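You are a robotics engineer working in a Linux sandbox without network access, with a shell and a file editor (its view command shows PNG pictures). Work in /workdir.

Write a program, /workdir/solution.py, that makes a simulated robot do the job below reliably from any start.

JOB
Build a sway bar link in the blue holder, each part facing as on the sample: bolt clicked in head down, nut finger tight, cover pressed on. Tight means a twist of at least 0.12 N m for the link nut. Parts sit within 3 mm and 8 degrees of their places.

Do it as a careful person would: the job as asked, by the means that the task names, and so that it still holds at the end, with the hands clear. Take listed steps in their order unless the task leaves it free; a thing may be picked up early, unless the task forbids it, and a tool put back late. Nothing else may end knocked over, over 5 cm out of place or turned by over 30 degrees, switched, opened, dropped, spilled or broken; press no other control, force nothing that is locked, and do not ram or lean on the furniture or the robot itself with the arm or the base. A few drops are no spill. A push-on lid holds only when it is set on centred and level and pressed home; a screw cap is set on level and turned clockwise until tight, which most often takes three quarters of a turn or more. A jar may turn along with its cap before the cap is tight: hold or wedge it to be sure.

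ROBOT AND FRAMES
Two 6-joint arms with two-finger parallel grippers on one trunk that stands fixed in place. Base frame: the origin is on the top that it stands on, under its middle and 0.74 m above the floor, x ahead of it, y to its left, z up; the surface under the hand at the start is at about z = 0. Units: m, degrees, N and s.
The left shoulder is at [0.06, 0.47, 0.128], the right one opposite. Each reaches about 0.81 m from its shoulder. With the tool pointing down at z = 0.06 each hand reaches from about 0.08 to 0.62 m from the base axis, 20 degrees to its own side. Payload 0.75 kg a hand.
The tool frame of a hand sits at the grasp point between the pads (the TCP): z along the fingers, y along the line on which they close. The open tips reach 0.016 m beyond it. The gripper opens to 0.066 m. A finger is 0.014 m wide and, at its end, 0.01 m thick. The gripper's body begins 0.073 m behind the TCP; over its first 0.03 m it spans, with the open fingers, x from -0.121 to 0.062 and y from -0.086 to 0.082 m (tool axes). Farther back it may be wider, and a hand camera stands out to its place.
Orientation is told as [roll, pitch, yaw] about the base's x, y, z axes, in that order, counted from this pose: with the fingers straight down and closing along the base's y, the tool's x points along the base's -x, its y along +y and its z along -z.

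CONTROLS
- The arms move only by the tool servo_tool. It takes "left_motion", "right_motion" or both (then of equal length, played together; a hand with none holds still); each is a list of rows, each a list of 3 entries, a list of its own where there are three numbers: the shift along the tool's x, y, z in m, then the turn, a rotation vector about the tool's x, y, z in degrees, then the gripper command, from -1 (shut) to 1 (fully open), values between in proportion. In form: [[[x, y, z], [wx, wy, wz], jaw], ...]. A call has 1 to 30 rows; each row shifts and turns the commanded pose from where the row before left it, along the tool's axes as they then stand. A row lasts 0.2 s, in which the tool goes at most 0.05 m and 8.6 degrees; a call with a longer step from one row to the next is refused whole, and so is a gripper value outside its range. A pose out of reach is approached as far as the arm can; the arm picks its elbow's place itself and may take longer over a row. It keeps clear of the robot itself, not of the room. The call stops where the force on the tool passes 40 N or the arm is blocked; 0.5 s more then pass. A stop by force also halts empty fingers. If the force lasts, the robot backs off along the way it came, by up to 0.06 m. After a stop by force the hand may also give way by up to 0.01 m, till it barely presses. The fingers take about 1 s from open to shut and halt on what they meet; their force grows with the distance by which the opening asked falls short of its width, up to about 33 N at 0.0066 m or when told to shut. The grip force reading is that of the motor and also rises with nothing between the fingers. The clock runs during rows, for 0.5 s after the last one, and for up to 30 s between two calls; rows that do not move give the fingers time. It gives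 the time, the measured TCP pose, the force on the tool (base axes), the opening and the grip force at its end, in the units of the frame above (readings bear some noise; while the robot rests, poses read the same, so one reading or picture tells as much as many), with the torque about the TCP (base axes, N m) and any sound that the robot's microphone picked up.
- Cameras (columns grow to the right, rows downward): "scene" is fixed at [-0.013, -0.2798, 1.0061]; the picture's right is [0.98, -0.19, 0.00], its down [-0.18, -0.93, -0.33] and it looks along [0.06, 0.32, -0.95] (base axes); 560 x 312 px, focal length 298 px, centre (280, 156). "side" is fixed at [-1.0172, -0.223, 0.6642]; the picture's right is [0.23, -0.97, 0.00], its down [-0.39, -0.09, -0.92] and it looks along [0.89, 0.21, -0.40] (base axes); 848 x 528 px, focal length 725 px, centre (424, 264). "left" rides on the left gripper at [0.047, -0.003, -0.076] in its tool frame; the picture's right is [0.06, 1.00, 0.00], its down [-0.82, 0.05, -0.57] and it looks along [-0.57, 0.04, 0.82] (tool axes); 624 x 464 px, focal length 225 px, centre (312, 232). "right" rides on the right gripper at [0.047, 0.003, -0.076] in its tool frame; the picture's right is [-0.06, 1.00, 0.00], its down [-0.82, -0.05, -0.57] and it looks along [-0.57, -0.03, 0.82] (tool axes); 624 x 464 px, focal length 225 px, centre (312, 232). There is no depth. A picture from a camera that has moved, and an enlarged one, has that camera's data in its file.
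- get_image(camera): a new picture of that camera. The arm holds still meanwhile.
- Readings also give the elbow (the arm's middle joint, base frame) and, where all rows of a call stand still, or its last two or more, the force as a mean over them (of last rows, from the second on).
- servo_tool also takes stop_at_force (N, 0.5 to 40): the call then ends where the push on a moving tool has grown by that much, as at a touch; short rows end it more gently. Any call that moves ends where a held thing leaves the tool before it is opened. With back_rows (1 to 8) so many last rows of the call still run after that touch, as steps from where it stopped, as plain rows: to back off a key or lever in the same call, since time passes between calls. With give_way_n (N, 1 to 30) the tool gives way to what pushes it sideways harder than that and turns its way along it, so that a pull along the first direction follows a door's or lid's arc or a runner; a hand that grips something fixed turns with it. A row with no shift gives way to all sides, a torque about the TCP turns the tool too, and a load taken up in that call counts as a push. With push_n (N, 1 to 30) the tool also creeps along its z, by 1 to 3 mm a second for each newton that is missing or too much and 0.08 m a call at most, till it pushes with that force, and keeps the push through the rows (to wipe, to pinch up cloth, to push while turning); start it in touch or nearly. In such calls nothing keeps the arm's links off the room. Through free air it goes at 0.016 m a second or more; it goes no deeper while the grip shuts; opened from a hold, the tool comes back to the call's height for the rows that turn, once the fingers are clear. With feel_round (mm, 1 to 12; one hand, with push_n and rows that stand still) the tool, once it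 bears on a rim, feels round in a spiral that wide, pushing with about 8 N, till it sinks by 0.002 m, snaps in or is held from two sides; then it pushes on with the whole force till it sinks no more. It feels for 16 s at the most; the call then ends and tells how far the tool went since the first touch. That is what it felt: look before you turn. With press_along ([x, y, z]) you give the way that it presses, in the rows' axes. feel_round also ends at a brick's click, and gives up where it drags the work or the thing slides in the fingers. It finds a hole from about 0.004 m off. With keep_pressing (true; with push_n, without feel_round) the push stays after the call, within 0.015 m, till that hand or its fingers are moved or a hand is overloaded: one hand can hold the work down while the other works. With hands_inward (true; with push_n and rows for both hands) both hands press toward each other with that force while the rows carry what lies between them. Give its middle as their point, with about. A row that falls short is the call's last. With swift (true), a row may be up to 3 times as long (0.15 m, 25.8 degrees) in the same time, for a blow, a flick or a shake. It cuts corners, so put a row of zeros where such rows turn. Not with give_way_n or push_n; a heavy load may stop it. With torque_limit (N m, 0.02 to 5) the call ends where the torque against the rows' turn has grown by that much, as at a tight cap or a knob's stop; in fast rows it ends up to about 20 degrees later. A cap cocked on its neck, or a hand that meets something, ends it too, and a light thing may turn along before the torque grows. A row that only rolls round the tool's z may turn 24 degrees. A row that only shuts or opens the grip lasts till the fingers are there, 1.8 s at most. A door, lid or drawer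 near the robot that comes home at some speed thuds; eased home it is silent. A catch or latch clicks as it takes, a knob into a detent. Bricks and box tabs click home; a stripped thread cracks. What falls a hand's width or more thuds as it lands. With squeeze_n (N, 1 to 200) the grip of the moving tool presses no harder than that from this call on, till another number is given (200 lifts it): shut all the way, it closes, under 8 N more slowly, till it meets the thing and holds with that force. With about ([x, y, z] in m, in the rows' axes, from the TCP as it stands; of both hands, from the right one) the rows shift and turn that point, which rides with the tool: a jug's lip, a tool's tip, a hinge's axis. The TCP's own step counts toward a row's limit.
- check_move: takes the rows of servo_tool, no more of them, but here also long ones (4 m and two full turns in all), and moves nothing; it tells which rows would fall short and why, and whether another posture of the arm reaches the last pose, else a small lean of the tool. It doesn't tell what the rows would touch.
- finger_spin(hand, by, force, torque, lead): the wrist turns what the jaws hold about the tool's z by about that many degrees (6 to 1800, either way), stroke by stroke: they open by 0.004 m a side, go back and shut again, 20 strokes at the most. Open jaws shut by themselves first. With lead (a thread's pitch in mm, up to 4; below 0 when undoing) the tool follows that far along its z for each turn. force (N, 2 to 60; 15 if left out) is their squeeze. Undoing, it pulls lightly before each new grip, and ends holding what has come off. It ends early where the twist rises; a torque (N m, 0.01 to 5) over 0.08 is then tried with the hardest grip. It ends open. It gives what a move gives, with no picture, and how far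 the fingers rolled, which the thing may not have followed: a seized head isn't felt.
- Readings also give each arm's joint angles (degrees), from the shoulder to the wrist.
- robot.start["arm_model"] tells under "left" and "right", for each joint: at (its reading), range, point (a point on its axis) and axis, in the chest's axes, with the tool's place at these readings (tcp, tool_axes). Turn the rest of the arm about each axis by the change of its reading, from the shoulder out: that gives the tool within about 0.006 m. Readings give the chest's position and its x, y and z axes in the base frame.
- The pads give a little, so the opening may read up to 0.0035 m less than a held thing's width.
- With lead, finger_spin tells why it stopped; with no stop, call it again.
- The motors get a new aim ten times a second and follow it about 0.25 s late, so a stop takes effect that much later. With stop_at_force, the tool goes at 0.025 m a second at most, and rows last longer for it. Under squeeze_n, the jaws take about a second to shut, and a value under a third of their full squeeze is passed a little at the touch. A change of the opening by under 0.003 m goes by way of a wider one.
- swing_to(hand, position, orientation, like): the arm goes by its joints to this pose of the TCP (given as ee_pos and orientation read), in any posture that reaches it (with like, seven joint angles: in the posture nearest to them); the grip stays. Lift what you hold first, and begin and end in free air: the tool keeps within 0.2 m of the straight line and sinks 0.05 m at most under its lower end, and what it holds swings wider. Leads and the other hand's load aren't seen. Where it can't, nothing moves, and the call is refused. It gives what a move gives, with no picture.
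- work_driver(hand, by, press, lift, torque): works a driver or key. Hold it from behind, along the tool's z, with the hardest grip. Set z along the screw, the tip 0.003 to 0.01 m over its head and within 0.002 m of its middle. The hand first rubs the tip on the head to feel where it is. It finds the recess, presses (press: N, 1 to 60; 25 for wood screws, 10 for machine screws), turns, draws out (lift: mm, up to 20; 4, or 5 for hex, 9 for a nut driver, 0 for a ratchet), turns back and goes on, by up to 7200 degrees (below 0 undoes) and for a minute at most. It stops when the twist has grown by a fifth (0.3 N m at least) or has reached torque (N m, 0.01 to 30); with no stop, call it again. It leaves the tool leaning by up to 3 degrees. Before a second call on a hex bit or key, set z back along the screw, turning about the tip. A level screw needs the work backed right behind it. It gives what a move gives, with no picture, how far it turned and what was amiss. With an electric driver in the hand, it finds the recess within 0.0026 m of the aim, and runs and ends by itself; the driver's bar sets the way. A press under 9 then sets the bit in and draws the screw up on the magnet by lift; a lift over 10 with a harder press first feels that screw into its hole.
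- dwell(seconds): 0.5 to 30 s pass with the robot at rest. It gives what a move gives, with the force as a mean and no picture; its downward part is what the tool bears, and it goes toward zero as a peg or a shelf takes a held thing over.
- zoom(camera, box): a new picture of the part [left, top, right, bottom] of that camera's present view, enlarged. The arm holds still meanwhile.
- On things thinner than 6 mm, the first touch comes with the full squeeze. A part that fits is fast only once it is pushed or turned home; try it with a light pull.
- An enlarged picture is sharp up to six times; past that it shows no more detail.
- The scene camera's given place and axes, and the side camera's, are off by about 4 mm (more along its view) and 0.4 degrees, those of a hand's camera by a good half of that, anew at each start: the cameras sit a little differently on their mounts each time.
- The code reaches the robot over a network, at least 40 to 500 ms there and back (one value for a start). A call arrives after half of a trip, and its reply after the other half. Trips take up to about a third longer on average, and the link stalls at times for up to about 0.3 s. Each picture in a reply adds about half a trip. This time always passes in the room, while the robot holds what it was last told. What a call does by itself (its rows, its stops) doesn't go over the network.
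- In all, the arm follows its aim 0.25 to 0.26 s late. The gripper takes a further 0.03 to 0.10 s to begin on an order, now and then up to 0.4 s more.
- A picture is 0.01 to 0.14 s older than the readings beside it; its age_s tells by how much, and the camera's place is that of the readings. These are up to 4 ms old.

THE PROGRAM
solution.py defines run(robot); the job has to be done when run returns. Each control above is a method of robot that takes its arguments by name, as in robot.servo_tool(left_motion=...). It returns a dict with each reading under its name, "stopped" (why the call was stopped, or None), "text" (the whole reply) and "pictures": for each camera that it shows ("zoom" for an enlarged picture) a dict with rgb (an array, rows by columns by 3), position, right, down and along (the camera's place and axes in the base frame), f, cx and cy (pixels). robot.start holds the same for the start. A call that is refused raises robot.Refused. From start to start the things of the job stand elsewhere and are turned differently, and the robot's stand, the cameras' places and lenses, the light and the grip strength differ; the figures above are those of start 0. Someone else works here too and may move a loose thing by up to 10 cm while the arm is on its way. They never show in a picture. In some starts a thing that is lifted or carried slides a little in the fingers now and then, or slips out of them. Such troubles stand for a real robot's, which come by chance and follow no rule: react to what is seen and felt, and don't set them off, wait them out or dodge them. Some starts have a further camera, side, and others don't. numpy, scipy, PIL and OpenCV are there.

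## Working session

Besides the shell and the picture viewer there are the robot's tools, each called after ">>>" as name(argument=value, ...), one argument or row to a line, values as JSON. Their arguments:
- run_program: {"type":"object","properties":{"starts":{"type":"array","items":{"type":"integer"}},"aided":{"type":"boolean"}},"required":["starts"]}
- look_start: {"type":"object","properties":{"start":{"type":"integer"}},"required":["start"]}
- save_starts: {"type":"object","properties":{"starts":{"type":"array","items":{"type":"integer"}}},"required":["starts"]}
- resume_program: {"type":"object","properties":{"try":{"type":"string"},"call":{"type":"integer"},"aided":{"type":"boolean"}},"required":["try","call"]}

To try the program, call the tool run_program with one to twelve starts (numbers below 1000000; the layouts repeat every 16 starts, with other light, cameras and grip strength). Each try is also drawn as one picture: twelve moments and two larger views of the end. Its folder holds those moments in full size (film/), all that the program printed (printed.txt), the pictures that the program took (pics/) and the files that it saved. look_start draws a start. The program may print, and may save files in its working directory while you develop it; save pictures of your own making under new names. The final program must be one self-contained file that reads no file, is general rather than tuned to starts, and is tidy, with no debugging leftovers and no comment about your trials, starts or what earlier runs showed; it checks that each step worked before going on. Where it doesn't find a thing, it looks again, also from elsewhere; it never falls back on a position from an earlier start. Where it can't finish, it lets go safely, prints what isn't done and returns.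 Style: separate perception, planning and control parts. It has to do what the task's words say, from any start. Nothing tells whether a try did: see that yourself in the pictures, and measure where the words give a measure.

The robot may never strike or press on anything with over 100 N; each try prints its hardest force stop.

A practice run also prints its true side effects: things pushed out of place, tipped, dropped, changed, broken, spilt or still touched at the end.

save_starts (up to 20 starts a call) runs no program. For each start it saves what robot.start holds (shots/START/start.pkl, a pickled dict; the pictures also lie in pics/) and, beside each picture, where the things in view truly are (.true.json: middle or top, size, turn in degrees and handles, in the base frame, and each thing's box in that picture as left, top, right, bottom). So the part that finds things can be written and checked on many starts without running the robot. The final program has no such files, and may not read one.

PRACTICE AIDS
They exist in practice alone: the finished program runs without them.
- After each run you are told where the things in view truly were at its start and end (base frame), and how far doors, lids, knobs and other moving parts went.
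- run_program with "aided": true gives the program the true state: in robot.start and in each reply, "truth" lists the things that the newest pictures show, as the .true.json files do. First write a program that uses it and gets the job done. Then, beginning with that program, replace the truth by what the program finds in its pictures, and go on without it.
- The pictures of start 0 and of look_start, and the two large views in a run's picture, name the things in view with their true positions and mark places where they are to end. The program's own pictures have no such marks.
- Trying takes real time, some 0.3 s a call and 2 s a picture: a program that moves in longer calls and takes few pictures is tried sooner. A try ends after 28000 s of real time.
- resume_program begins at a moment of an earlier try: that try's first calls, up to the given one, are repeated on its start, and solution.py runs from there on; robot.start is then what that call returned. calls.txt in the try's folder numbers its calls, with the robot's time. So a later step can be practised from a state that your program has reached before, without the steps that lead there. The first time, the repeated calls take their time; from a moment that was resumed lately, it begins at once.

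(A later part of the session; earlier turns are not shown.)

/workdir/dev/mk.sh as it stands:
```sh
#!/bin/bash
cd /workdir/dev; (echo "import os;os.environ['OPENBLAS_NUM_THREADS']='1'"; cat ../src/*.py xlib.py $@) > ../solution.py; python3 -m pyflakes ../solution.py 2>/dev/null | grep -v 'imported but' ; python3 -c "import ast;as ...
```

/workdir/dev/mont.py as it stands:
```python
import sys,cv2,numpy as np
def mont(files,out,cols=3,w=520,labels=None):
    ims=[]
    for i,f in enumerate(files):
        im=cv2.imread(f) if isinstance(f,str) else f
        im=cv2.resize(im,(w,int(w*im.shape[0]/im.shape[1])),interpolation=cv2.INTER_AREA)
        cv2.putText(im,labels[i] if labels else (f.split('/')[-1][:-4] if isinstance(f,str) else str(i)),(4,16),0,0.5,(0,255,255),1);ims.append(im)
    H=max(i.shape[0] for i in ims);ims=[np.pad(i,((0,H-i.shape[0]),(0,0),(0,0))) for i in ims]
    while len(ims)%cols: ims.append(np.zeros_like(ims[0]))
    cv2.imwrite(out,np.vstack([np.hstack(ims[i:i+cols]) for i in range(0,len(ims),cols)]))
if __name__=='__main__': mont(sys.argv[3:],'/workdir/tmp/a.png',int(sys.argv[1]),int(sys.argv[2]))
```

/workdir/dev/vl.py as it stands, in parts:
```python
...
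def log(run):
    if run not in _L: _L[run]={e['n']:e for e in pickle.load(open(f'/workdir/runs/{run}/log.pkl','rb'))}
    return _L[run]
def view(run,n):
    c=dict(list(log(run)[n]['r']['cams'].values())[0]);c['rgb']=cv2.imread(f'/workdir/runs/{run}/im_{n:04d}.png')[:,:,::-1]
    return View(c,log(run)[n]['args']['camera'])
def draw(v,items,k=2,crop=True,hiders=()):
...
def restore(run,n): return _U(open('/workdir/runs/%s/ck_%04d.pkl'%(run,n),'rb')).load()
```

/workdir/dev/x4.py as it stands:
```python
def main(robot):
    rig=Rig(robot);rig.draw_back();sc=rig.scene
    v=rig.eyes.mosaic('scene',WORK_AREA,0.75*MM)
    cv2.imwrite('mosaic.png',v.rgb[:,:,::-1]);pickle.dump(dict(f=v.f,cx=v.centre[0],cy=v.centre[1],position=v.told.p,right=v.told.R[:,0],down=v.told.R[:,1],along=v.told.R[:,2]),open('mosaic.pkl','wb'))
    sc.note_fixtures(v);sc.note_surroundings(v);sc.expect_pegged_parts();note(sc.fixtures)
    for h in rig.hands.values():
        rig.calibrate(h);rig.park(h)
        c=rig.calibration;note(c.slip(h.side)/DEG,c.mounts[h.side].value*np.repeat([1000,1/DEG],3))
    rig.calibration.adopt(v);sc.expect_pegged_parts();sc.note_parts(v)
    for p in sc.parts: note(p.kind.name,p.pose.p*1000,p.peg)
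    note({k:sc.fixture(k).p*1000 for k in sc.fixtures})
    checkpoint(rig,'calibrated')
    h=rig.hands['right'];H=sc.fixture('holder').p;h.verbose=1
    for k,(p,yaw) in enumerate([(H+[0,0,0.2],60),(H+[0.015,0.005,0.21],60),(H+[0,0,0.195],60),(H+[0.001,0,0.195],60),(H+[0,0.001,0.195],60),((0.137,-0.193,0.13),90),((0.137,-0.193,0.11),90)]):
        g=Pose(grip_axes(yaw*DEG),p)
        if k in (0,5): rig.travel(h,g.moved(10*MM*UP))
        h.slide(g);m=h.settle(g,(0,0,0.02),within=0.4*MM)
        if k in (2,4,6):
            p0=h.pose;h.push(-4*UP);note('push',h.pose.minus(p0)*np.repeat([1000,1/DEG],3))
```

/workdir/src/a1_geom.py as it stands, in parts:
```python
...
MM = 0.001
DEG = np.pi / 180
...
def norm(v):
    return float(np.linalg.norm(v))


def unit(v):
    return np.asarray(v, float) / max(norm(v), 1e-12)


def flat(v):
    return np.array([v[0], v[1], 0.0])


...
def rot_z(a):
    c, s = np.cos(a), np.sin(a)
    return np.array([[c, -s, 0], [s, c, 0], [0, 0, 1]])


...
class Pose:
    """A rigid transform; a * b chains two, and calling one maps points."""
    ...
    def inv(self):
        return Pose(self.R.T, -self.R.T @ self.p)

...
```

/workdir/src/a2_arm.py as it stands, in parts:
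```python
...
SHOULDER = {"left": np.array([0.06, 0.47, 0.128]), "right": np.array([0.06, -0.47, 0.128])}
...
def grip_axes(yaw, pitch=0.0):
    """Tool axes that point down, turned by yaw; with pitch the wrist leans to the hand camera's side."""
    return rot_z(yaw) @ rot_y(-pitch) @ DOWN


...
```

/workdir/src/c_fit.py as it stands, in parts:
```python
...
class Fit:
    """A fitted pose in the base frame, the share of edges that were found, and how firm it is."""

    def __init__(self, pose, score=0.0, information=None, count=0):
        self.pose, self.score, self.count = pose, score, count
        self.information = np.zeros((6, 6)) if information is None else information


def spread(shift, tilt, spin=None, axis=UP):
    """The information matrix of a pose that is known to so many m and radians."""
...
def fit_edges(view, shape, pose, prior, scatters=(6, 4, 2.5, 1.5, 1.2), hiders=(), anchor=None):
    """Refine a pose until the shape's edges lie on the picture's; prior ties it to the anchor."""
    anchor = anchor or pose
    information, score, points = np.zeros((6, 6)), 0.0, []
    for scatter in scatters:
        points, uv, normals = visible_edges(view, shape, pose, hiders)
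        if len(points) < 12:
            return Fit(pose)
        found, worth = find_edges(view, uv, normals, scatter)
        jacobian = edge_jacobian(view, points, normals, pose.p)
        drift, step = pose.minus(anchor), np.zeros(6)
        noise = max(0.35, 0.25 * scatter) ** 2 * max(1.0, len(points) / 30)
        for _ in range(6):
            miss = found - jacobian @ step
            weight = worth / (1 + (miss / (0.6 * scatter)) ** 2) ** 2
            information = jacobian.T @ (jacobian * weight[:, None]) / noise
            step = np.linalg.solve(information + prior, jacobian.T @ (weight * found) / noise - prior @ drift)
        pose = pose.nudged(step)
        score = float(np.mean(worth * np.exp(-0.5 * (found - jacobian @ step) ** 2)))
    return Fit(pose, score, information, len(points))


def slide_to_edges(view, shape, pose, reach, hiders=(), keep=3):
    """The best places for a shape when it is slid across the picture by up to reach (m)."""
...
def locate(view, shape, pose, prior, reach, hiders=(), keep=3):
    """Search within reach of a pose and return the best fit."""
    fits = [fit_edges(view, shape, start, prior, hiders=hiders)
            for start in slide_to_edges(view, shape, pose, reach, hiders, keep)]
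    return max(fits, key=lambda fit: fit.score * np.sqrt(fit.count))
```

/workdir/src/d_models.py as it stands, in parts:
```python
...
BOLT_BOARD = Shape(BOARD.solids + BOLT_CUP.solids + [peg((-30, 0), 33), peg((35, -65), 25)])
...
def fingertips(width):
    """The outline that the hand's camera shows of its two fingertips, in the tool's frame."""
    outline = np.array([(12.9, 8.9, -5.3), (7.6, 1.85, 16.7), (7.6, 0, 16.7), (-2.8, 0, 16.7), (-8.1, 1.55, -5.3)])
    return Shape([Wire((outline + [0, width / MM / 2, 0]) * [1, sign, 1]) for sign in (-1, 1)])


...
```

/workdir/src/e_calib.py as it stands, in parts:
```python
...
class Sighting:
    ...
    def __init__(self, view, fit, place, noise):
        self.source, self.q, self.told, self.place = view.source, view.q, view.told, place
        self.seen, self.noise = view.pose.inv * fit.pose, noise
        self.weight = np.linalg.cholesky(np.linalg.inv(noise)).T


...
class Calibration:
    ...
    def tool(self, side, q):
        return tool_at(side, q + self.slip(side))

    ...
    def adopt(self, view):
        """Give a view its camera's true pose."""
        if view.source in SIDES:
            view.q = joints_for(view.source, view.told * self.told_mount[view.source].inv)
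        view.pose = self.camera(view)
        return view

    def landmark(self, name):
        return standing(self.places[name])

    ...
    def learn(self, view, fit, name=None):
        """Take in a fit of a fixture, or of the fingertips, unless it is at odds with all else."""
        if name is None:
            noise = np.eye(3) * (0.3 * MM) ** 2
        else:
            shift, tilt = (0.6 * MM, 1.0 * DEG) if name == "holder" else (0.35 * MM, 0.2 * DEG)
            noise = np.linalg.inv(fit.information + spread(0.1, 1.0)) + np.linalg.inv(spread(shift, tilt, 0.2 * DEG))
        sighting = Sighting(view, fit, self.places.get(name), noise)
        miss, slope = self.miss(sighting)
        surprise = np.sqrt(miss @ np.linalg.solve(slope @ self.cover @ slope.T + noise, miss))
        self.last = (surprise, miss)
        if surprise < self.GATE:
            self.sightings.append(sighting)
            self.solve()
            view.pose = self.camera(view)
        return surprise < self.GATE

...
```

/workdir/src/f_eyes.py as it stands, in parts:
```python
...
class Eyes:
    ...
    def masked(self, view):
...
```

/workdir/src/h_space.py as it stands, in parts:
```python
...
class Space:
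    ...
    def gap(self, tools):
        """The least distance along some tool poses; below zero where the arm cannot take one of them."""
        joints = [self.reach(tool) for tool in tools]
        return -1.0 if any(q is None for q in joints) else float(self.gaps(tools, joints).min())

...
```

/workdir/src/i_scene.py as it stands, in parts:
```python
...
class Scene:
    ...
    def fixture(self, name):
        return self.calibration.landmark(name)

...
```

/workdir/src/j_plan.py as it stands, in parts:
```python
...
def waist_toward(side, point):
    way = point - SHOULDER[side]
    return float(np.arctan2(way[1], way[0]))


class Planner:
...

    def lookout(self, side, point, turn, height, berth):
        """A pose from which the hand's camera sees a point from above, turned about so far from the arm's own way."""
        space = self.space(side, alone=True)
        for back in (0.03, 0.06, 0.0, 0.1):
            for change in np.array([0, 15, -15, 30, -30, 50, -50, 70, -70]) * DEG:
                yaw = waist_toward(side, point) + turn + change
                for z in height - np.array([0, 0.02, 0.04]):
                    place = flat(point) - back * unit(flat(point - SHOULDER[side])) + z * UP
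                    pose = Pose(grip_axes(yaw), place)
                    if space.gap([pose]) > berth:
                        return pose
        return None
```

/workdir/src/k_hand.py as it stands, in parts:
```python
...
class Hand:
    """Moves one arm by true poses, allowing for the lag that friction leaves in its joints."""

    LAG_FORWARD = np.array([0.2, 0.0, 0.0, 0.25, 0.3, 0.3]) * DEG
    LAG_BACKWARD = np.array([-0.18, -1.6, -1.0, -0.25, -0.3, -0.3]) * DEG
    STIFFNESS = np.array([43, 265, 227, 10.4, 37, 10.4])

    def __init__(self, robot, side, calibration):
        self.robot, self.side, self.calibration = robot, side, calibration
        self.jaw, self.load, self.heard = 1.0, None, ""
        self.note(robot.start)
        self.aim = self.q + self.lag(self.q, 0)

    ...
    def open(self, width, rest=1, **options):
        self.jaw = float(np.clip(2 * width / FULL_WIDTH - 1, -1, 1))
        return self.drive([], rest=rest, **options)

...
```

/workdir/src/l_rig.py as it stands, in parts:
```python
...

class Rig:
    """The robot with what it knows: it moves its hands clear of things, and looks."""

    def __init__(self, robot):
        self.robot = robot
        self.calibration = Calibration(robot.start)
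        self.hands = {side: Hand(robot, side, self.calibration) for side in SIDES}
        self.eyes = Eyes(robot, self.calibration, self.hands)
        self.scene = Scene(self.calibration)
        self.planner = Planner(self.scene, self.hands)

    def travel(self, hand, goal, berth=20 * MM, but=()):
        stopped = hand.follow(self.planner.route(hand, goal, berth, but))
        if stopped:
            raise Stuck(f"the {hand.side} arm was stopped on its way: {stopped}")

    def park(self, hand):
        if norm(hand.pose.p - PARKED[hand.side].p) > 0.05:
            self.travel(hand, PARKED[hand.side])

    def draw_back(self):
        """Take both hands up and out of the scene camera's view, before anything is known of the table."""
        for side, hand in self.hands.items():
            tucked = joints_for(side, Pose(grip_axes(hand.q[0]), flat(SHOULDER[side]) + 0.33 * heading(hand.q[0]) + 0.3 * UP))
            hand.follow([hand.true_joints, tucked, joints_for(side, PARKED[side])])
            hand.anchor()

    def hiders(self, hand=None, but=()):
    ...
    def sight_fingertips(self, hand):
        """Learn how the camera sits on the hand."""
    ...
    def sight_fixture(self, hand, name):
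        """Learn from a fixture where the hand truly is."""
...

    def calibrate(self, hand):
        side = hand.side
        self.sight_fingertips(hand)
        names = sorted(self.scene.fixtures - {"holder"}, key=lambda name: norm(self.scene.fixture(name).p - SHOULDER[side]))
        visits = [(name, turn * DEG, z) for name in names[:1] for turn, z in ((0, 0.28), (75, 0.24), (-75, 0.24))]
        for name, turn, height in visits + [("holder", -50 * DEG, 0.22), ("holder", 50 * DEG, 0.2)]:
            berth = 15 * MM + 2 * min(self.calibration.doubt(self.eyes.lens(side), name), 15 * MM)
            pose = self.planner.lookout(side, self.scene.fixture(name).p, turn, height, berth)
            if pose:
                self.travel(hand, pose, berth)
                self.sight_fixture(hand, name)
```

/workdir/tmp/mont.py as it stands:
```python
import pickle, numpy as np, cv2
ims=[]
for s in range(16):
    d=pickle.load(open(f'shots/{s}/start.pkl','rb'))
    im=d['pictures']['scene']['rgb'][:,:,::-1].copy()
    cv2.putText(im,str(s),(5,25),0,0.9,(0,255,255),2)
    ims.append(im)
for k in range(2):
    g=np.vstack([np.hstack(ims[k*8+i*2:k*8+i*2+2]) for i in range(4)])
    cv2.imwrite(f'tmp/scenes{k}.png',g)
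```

View /workdir/tmp/a.png

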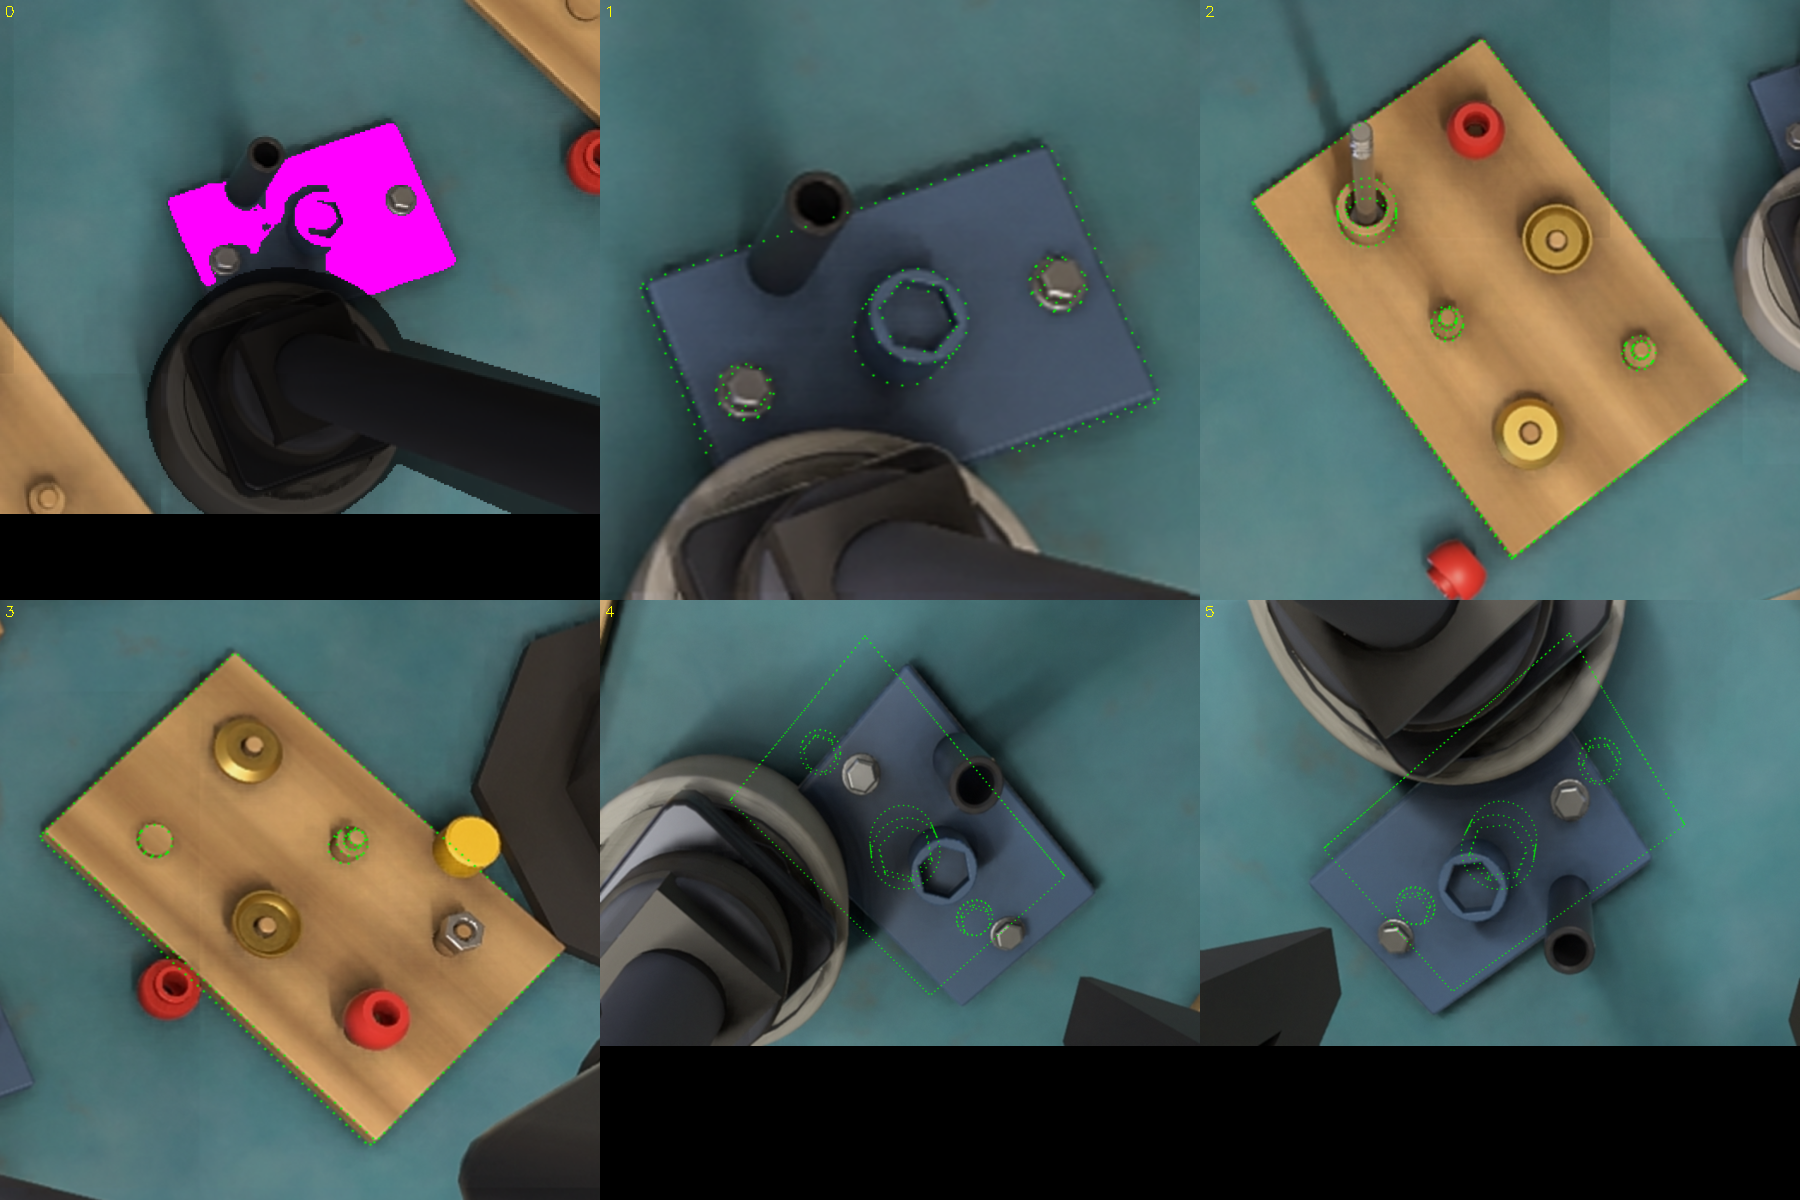

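```bash
cd /workdir/src
python3 - <<'E'
def sub(f,a,b):
    s=open(f).read();assert a in s,(f,a);open(f,'w').write(s.replace(a,b))
sub('c_fit.py','''    """A fitted pose in the base frame, the share of edges that were found, and how firm it is."""

    def __init__(self, pose, score=0.0, information=None, count=0):
        self.pose, self.score, self.count = pose, score, count
''','''    """A fitted pose in the base frame and in the camera's, the share of edges that were found, and how firm it is."""

    def __init__(self, view, pose, score=0.0, information=None, count=0):
        self.pose, self.seen, self.score, self.count = pose, view.pose.inv * pose, score, count
''')
sub('c_fit.py','return Fit(pose)','return Fit(view, pose)')
sub('c_fit.py','return Fit(pose, score','return Fit(view, pose, score')
sub('e_calib.py','self.seen, self.noise = view.pose.inv * fit.pose, noise','self.seen = fit.seen')
sub('e_calib.py','''            shift, tilt = (0.6 * MM, 1.0 * DEG) if name == "holder" else (0.35 * MM, 0.2 * DEG)
            noise = np.linalg.inv(fit.information + spread(0.1, 1.0)) + np.linalg.inv(spread(shift, tilt, 0.2 * DEG))
''','''            ray = np.r_[fit.pose.p - view.pose.p, 0, 0, 0]
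            scale, tilt = np.array((0.008, 1.0 * DEG) if name == "holder" else (0.003, 0.2 * DEG)) * max(1, 2.5 * norm(ray))
            noise = (np.linalg.inv(fit.information + spread(0.1, 1.0)) + np.outer(ray, ray) * scale ** 2
                     + np.linalg.inv(spread(0.35 * MM, tilt, 0.2 * DEG)))
''')
sub('j_plan.py',open('j_plan.py').read().split('    def lookout')[1],'''(self, side, point, turn, pitch, distance, berth):
        """A pose from which the hand's camera sees a point, turned about so far from the arm's own way."""
        space, poses = self.space(side, alone=True), []
        for change in np.array([0, 15, -15, 30, -30, 50, -50, 70, -70]) * DEG:
            R = grip_axes(waist_toward(side, point) + turn + change, pitch)
            for back, more in ((0.03, 0), (0.0, 0), (0.06, 0), (0.03, 0.04), (0.03, -0.03), (0.1, 0), (0.0, 0.08)):
                poses.append(Pose(R, point - back * unit(flat(point - SHOULDER[side])) - R[:, 2] * (distance + more)))
        return next((pose for pose in poses if space.gap([pose]) > berth), None)
''')
sub('l_rig.py',open('l_rig.py').read().split('    def calibrate')[1],'''(self, hand):
        side = hand.side
        self.sight_fingertips(hand)
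        board = min(self.scene.fixtures - {"holder"}, key=lambda name: norm(self.scene.fixture(name).p - SHOULDER[side]))
        for k, (name, turn, pitch, distance) in enumerate(CALIBRATION_LOOKS):
            name, berth = name or board, (25 if k == 0 else 20) * MM
            pose = self.planner.lookout(side, self.scene.fixture(name).p, turn * DEG, pitch * DEG, distance, berth)
            if pose:
                self.travel(hand, pose, berth)
                self.sight_fixture(hand, name)
''')
sub('l_rig.py','''

class Rig''','''CALIBRATION_LOOKS = [(None, 0, 0, 0.28), (None, 80, 0, 0.23), (None, -80, 0, 0.23), (None, 0, -20, 0.24),
                     (None, 0, 35, 0.22), ("holder", -50, 0, 0.2), ("holder", 60, 0, 0.12)]


class Rig''')
sub('k_hand.py','''    LAG_FORWARD = np.array([0.2, 0.0, 0.0, 0.25, 0.3, 0.3]) * DEG
    LAG_BACKWARD = np.array([-0.18, -1.6, -1.0, -0.25, -0.3, -0.3]) * DEG''','''    LAG_FORWARD = np.array([0.18, 0.0, -0.05, 0.13, 0.3, 0.25]) * DEG
    LAG_BACKWARD = np.array([-0.14, -1.6, -1.1, -0.13, -0.12, -0.2]) * DEG''')
E
cd ../dev; python3 - <<'E'
s=open('x4.py').read();s=s[:s.index("    h=rig.hands['right'];H=")];open('x4.py','w').write(s)
E
./mk.sh x4.py
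```

```text
(no output)
```

>>> run_program(
  starts=[29,32],
  aided=true,
)

```text
start 29: the program ran to its end; ended at 126 s after 47 calls; force stops 0; side effects: none; picture: runs/011_start29/film.png
truly, at the start (base frame, m): dished washer middle [0.233, 0.13, 0.023], turned -92.0 degrees; red bushing middle [0.256, 0.005, 0.01], turned -126.0 degrees; red bushing middle [0.072, -0.188, 0.029], turned -95.0 degrees; dished washer middle [0.196, -0.263, 0.018], turned -95.0 degrees; black spacer middle [0.14, -0.095, 0.036], turned 139.0 degrees; dished washer middle [0.137, -0.193, 0.023], turned -95.0 degrees; red bushing middle [0.092, -0.344, 0.01], turned -20.0 degrees; red bushing middle [0.298, 0.128, 0.029], turned -92.0 degrees; dished washer middle [0.17, 0.197, 0.018], turned -92.0 degrees; long link bolt middle [0.3, 0.193, 0.091], turned -92.0 degrees; link nut middle [0.067, -0.253, 0.023], turned -95.0 degrees; yellow nut cover middle [0.203, 0.028, 0.009], turned 169.0 degrees; sample link middle [0.34, -0.14, 0.094], turned -90.0 degrees; sample sign middle [0.34, -0.265, 0.023], turned -90.0 degrees; washer fluid jug middle [0.54, -0.52, 0.135], turned -82.0 degrees; bolt board middle [0.234, 0.165, 0.017], turned -92.0 degrees
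truly, at the end (base frame, m): dished washer middle [0.233, 0.13, 0.023], turned -92.0 degrees; red bushing middle [0.256, 0.005, 0.01], turned -126.0 degrees; red bushing middle [0.072, -0.188, 0.029], turned -95.0 degrees; dished washer middle [0.196, -0.263, 0.018], turned -95.0 degrees; black spacer middle [0.14, -0.095, 0.036], turned 139.0 degrees; dished washer middle [0.137, -0.193, 0.023], turned -95.0 degrees; red bushing middle [0.092, -0.344, 0.01], turned -20.0 degrees; red bushing middle [0.298, 0.128, 0.029], turned -92.0 degrees; dished washer middle [0.17, 0.197, 0.018], turned -92.0 degrees; long link bolt middle [0.3, 0.193, 0.091], turned -92.0 degrees; link nut middle [0.067, -0.253, 0.023], turned -95.0 degrees; yellow nut cover middle [0.203, 0.028, 0.009], turned 169.0 degrees; washer fluid jug middle [0.54, -0.52, 0.135], turned -82.0 degrees; sample sign middle [0.34, -0.265, 0.023], turned -90.0 degrees; nut board middle [0.134, -0.228, 0.013], turned -95.0 degrees; grease tube middle [0.54, 0.31, 0.075], turned -96.0 degrees

start 32: the program ran to its end; ended at 106 s after 47 calls; force stops 0; side effects: none; picture: runs/011_start32/film.png
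truly, at the start (base frame, m): dished washer middle [0.058, 0.124, 0.023], turned -73.0 degrees; red bushing middle [-0.071, 0.221, 0.014], turned -158.0 degrees; red bushing middle [0.008, -0.259, 0.029], turned -66.0 degrees; dished washer middle [0.153, -0.267, 0.018], turned -66.0 degrees; black spacer middle [0.097, -0.028, 0.036], turned 175.0 degrees; dished washer middle [0.068, -0.233, 0.023], turned -66.0 degrees; red bushing middle [0.056, -0.181, 0.01], turned 121.0 degrees; red bushing middle [0.12, 0.143, 0.029], turned -73.0 degrees; dished washer middle [-0.023, 0.167, 0.018], turned -73.0 degrees; long link bolt middle [0.101, 0.205, 0.091], turned -73.0 degrees; link nut middle [0.034, -0.319, 0.023], turned -66.0 degrees; yellow nut cover middle [0.074, -0.344, 0.018], turned -62.0 degrees; grease tube middle [0.49, 0.31, 0.075], turned -96.0 degrees; sample link middle [0.29, -0.14, 0.094], turned -90.0 degrees; sample sign middle [0.29, -0.265, 0.023], turned -90.0 degrees; washer fluid jug middle [0.49, -0.52, 0.135], turned -82.0 degrees
truly, at the end (base frame, m): dished washer middle [0.058, 0.124, 0.023], turned -73.0 degrees; red bushing middle [-0.071, 0.221, 0.014], turned -158.0 degrees; red bushing middle [0.008, -0.259, 0.029], turned -66.0 degrees; dished washer middle [0.153, -0.267, 0.018], turned -66.0 degrees; black spacer middle [0.097, -0.028, 0.036], turned 175.0 degrees; dished washer middle [0.068, -0.233, 0.023], turned -66.0 degrees; red bushing middle [0.056, -0.181, 0.01], turned 121.0 degrees; red bushing middle [0.12, 0.143, 0.029], turned -73.0 degrees; dished washer middle [-0.023, 0.167, 0.018], turned -73.0 degrees; long link bolt middle [0.101, 0.205, 0.091], turned -73.0 degrees; link nut middle [0.034, -0.319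, 0.023], turned -66.0 degrees; yellow nut cover middle [0.074, -0.344, 0.018], turned -62.0 degrees; washer fluid jug middle [0.49, -0.52, 0.135], turned -82.0 degrees; sample sign middle [0.29, -0.265, 0.023], turned -90.0 degrees; grease tube middle [0.49, 0.31, 0.075], turned -96.0 degrees; nut board middle [0.082, -0.265, 0.013], turned -66.0 degrees
```

```bash
cd /workdir/runs; cat 011_start29/notes.txt 011_start32/notes.txt | cut -c1-200
```

```text
[15] {'bolt board', 'holder', 'nut board'}
[16] tips left 0.7
[18] fixture left bolt board doubt 22.1 score 0.70 True 0.892579929153049 [ 3.9   1.26 -0.64  0.49  0.46  1.24]
[20] fixture left bolt board doubt 1.5 score 0.72 True 1.1645187114311046 [ 0.69 -0.41 -0.32 -0.59 -0.11 -0.03]
[22] fixture left bolt board doubt 0.8 score 0.70 True 0.7277953432099749 [-0.16 -0.39  0.12  0.14 -0.04 -0.02]
[24] fixture left bolt board doubt 2.6 score 0.69 True 0.9955817361520766 [ 0.16 -0.03  0.57 -0.36  0.11 -0.02]
[26] fixture left bolt board doubt 1.4 score 0.63 True 1.7792854577184456 [-0.23 -0.74  0.03 -0.43  0.53 -0.22]
[28] fixture left holder doubt 1.8 score 0.51 True 2.583740007944971 [ 2.57 -0.35  1.85 -0.87 -1.6  -0.39]
[30] fixture left holder doubt 0.9 score 0.48 True 1.2946577877620873 [ 0.59  0.27 -0.17 -0.12 -0.7  -0.1 ]
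[31] [-0.57 -0.03 -0.02  0.18 -0.16  0.79] [-0.86  0.43  0.58 -0.17 -0.1   0.02]
[32] tips right 0.75
[34] fixture right nut board doubt 20.5 score 0.80 True 2.0949384742672525 [22.63 -4.32 -3.11 -1.01 -2.85  1.1 ]
[36] fixture right nut board doubt 1.5 score 0.77 True 2.0142059842048443 [ 1.26  0.69  0.78 -0.7   0.16 -0.03]
[38] fixture right nut board doubt 0.9 score 0.79 True 1.21632390431318 [ 0.72  0.23 -0.38 -0.22 -0.25  0.05]
[40] fixture right nut board doubt 1.0 score 0.80 True 1.9294369450145574 [-0.03 -0.2   1.87  0.49  0.12 -0.02]
[42] fixture right nut board doubt 2.0 score 0.64 True 2.9724492491435224 [ 0.84  4.1  -1.76 -0.02 -0.47  0.31]
[44] fixture right holder doubt 1.4 score 0.54 True 1.687384000840906 [ 0.96  0.85 -1.58 -0.62 -1.04  0.01]
[46] fixture right holder doubt 0.8 score 0.60 True 1.8826863815491586 [ 0.78  0.46  0.66 -0.28 -0.82  0.06]
[47] [-0.73 -0.41 -0.12  2.75  0.12  0.66] [ 2.78 -2.5  -2.35  0.01 -0.06  0.02]
[47] bushing [297.26 129.24  29.  ] ('bolt board', 0)
[47] washer [232.29 131.29  22.5 ] ('bolt board', 1)
[47] washer [169.37 198.3   18.  ] ('bolt board', 2)
[47] bolt [299.31 194.2   91.  ] ('bolt board', 3)
[47] bushing [  72.2  -187.11   29.  ] ('nut board', 0)
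[47] washer [ 137.   -192.11   22.5 ] ('nut board', 1)
[47] washer [ 196.8  -261.93   18.  ] ('nut board', 2)
[47] nut [  67.19 -251.91   23.  ] ('nut board', 3)
[47] bushing [256.6    6.19  11.13] None
[47] bushing [  93.14 -343.47   10.83] None
[47] cover [202.93  29.45   9.99] None
[47] spacer [141.38 -94.21  35.81] None
[47] {'bolt board': array([233.39, 166.27,   0.  ]), 'holder': array([120.29, -49.55,   0.  ]), 'nut board': array([ 134.31, -227.01,    0.  ])}
[47] CHECKPOINT calibrated t=126
[15] {'holder', 'nut board', 'bolt board'}
[16] tips left 0.52
[18] fixture left bolt board doubt 21.8 score 0.50 True 3.6048821830906017 [23.65 -4.58 -0.19 -1.87  0.14 -2.39]
[20] fixture left bolt board doubt 1.5 score 0.70 False 9.449865008856525 [-7.38  0.77 -6.71  2.04 -3.04 -0.42]
[22] fixture left bolt board doubt 1.6 score 0.41 True 3.3076334522690347 [-3.02 -1.41 -3.15  0.14 -0.81 -0.14]
[24] fixture left bolt board doubt 2.6 score 0.71 False 9.236695066410457 [-5.04  0.54 -5.41  0.95 -2.43 -0.31]
[26] fixture left bolt board doubt 4.1 score 0.54 False 9.994778330997152 [-10.26  -8.8    4.72  -0.52  -2.26  -0.27]
[28] fixture left holder doubt 3.8 score 0.44 True 3.52475309192076 [-6.91 -0.59 -6.02 -2.81 -0.87 -0.16]
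[30] fixture left holder doubt 1.7 score 0.45 False 6.062721357370169 [-4.01 -1.39 -6.3   1.54 -2.63 -0.56]
[31] [ 1.44  0.05 -0.66 -1.29  1.78 -0.63] [-1.63  1.59  0.48  0.18  0.18 -0.02]
[32] tips right 0.46
[34] fixture right nut board doubt 20.1 score 0.77 True 1.99118313388232 [ -7.5  -16.98  -1.23  -1.74  -0.06  -2.49]
[36] fixture right nut board doubt 1.5 score 0.76 True 1.8364290387119404 [-0.65  1.94  0.34 -0.15 -0.25 -0.08]
[38] fixture right nut board doubt 0.8 score 0.78 True 2.0228149106265034 [ 0.61 -1.31  0.15  0.08 -0.32 -0.09]
[40] fixture right nut board doubt 1.3 score 0.79 True 0.9161998739693794 [ 0.16  0.   -1.21 -0.06 -0.07 -0.06]
[42] fixture right nut board doubt 2.7 score 0.62 True 2.3136823707312795 [3.01 0.39 1.64 0.12 0.21 0.38]
[44] fixture right holder doubt 1.7 score 0.56 True 1.4968674472851489 [-0.05 -0.15 -0.83  1.07 -0.82  0.22]
[46] fixture right holder doubt 0.8 score 0.64 True 2.3904026102672242 [ 0.74  0.96 -1.26 -0.91 -1.33 -0.05]
[47] [-0.8  -0.3   0.14  0.03 -1.84 -2.88] [-0.23 -1.8   3.58 -0.32 -0.02 -0.06]
[47] bushing [  17.8  -256.04   29.  ] ('nut board', 0)
[47] washer [  77.82 -231.1    22.5 ] ('nut board', 1)
[47] washer [ 162.79 -266.18   18.  ] ('nut board', 2)
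[47] nut [  42.74 -316.07   23.  ] ('nut board', 3)
[47] bushing [136.73 144.13  29.  ] ('bolt board', 0)
[47] washer [ 74.28 126.09  22.5 ] ('bolt board', 1)
[47] washer [ -6.2  170.51  18.  ] ('bolt board', 2)
[47] bolt [118.7  206.58  91.  ] ('bolt board', 3)
[47] bushing [  67.29 -179.88   10.61] None
[47] bushing [-53.04 225.48  13.37] None
[47] cover [  81.   -338.89   17.79] None
[47] {'holder': array([ 83.  , -48.23,   0.  ]), 'nut board': array([  91.25, -263.42,    0.  ]), 'bolt board': array([ 64.57, 159.72,   0.  ])}
[47] CHECKPOINT calibrated t=106
```

```bash
cd /workdir/dev; cat > g14.py <<'E'
from vl import *
R='011_start32';rig=restore(R,47);cal=rig.calibration;ims=[]
for n,side in ((16,'left'),(32,'right')):
    v=cal.adopt(view(R,n));sh=fingertips(log(R)[15 if n==16 else 31]['r'].get(side+'_width',0.066) if n==32 else 0.066);f=locate(v,sh,cal.tool(side,v.q),spread(8*MM,0.01*DEG),8*MM);ims.append(draw(v,[(sh,f.pose)],crop=False));print(f.score)
cal.offsets['left'].value[:]=0;cal.places['bolt board'].value[:]=(0.05,0.157,-73*DEG)
v=rig.eyes.masked(cal.adopt(view(R,18)));p=cal.landmark('bolt board');sh=BOLT_BOARD
f=locate(v,sh,p,spread(30*MM,5*DEG),0.068);ims.append(draw(v,[(sh,f.pose)],crop=False));print(f.score)
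for sc in ((6,4,2.5,1.5,1.2),(14,10,6,4,2.5,1.5,1.2)):
  for a in (-4,0,4):
    t=time.time();fs=[fit_edges(v,sh,s,spread(30*MM,5*DEG),sc) for s in slide_to_edges(v,sh,p*Pose(rot_z(a*DEG)),0.068)];print(sc,a,[round(f.score,2) for f in fs],time.time()-t)
ims.append(draw(v,[(sh,max(fs,key=lambda f:f.score).pose)],crop=False))
mont(ims,'../tmp/a.png',2,800)
E
python3 g14.py
```

```text
0.5313892656162532
0.7137377270528191
0.501091360045627
(6, 4, 2.5, 1.5, 1.2) -4 [0.5, 0.36, 0.26] 0.31180453300476074
(6, 4, 2.5, 1.5, 1.2) 0 [0.5, 0.36, 0.29] 0.3846917152404785
(6, 4, 2.5, 1.5, 1.2) 4 [0.25, 0.13, 0.15] 0.2713968753814697
(14, 10, 6, 4, 2.5, 1.5, 1.2) -4 [0.53, 0.35, 0.32] 0.3435976505279541
(14, 10, 6, 4, 2.5, 1.5, 1.2) 0 [0.53, 0.3, 0.35] 0.3558011054992676
(14, 10, 6, 4, 2.5, 1.5, 1.2) 4 [0.71, 0.35, 0.35] 0.3203239440917969
```

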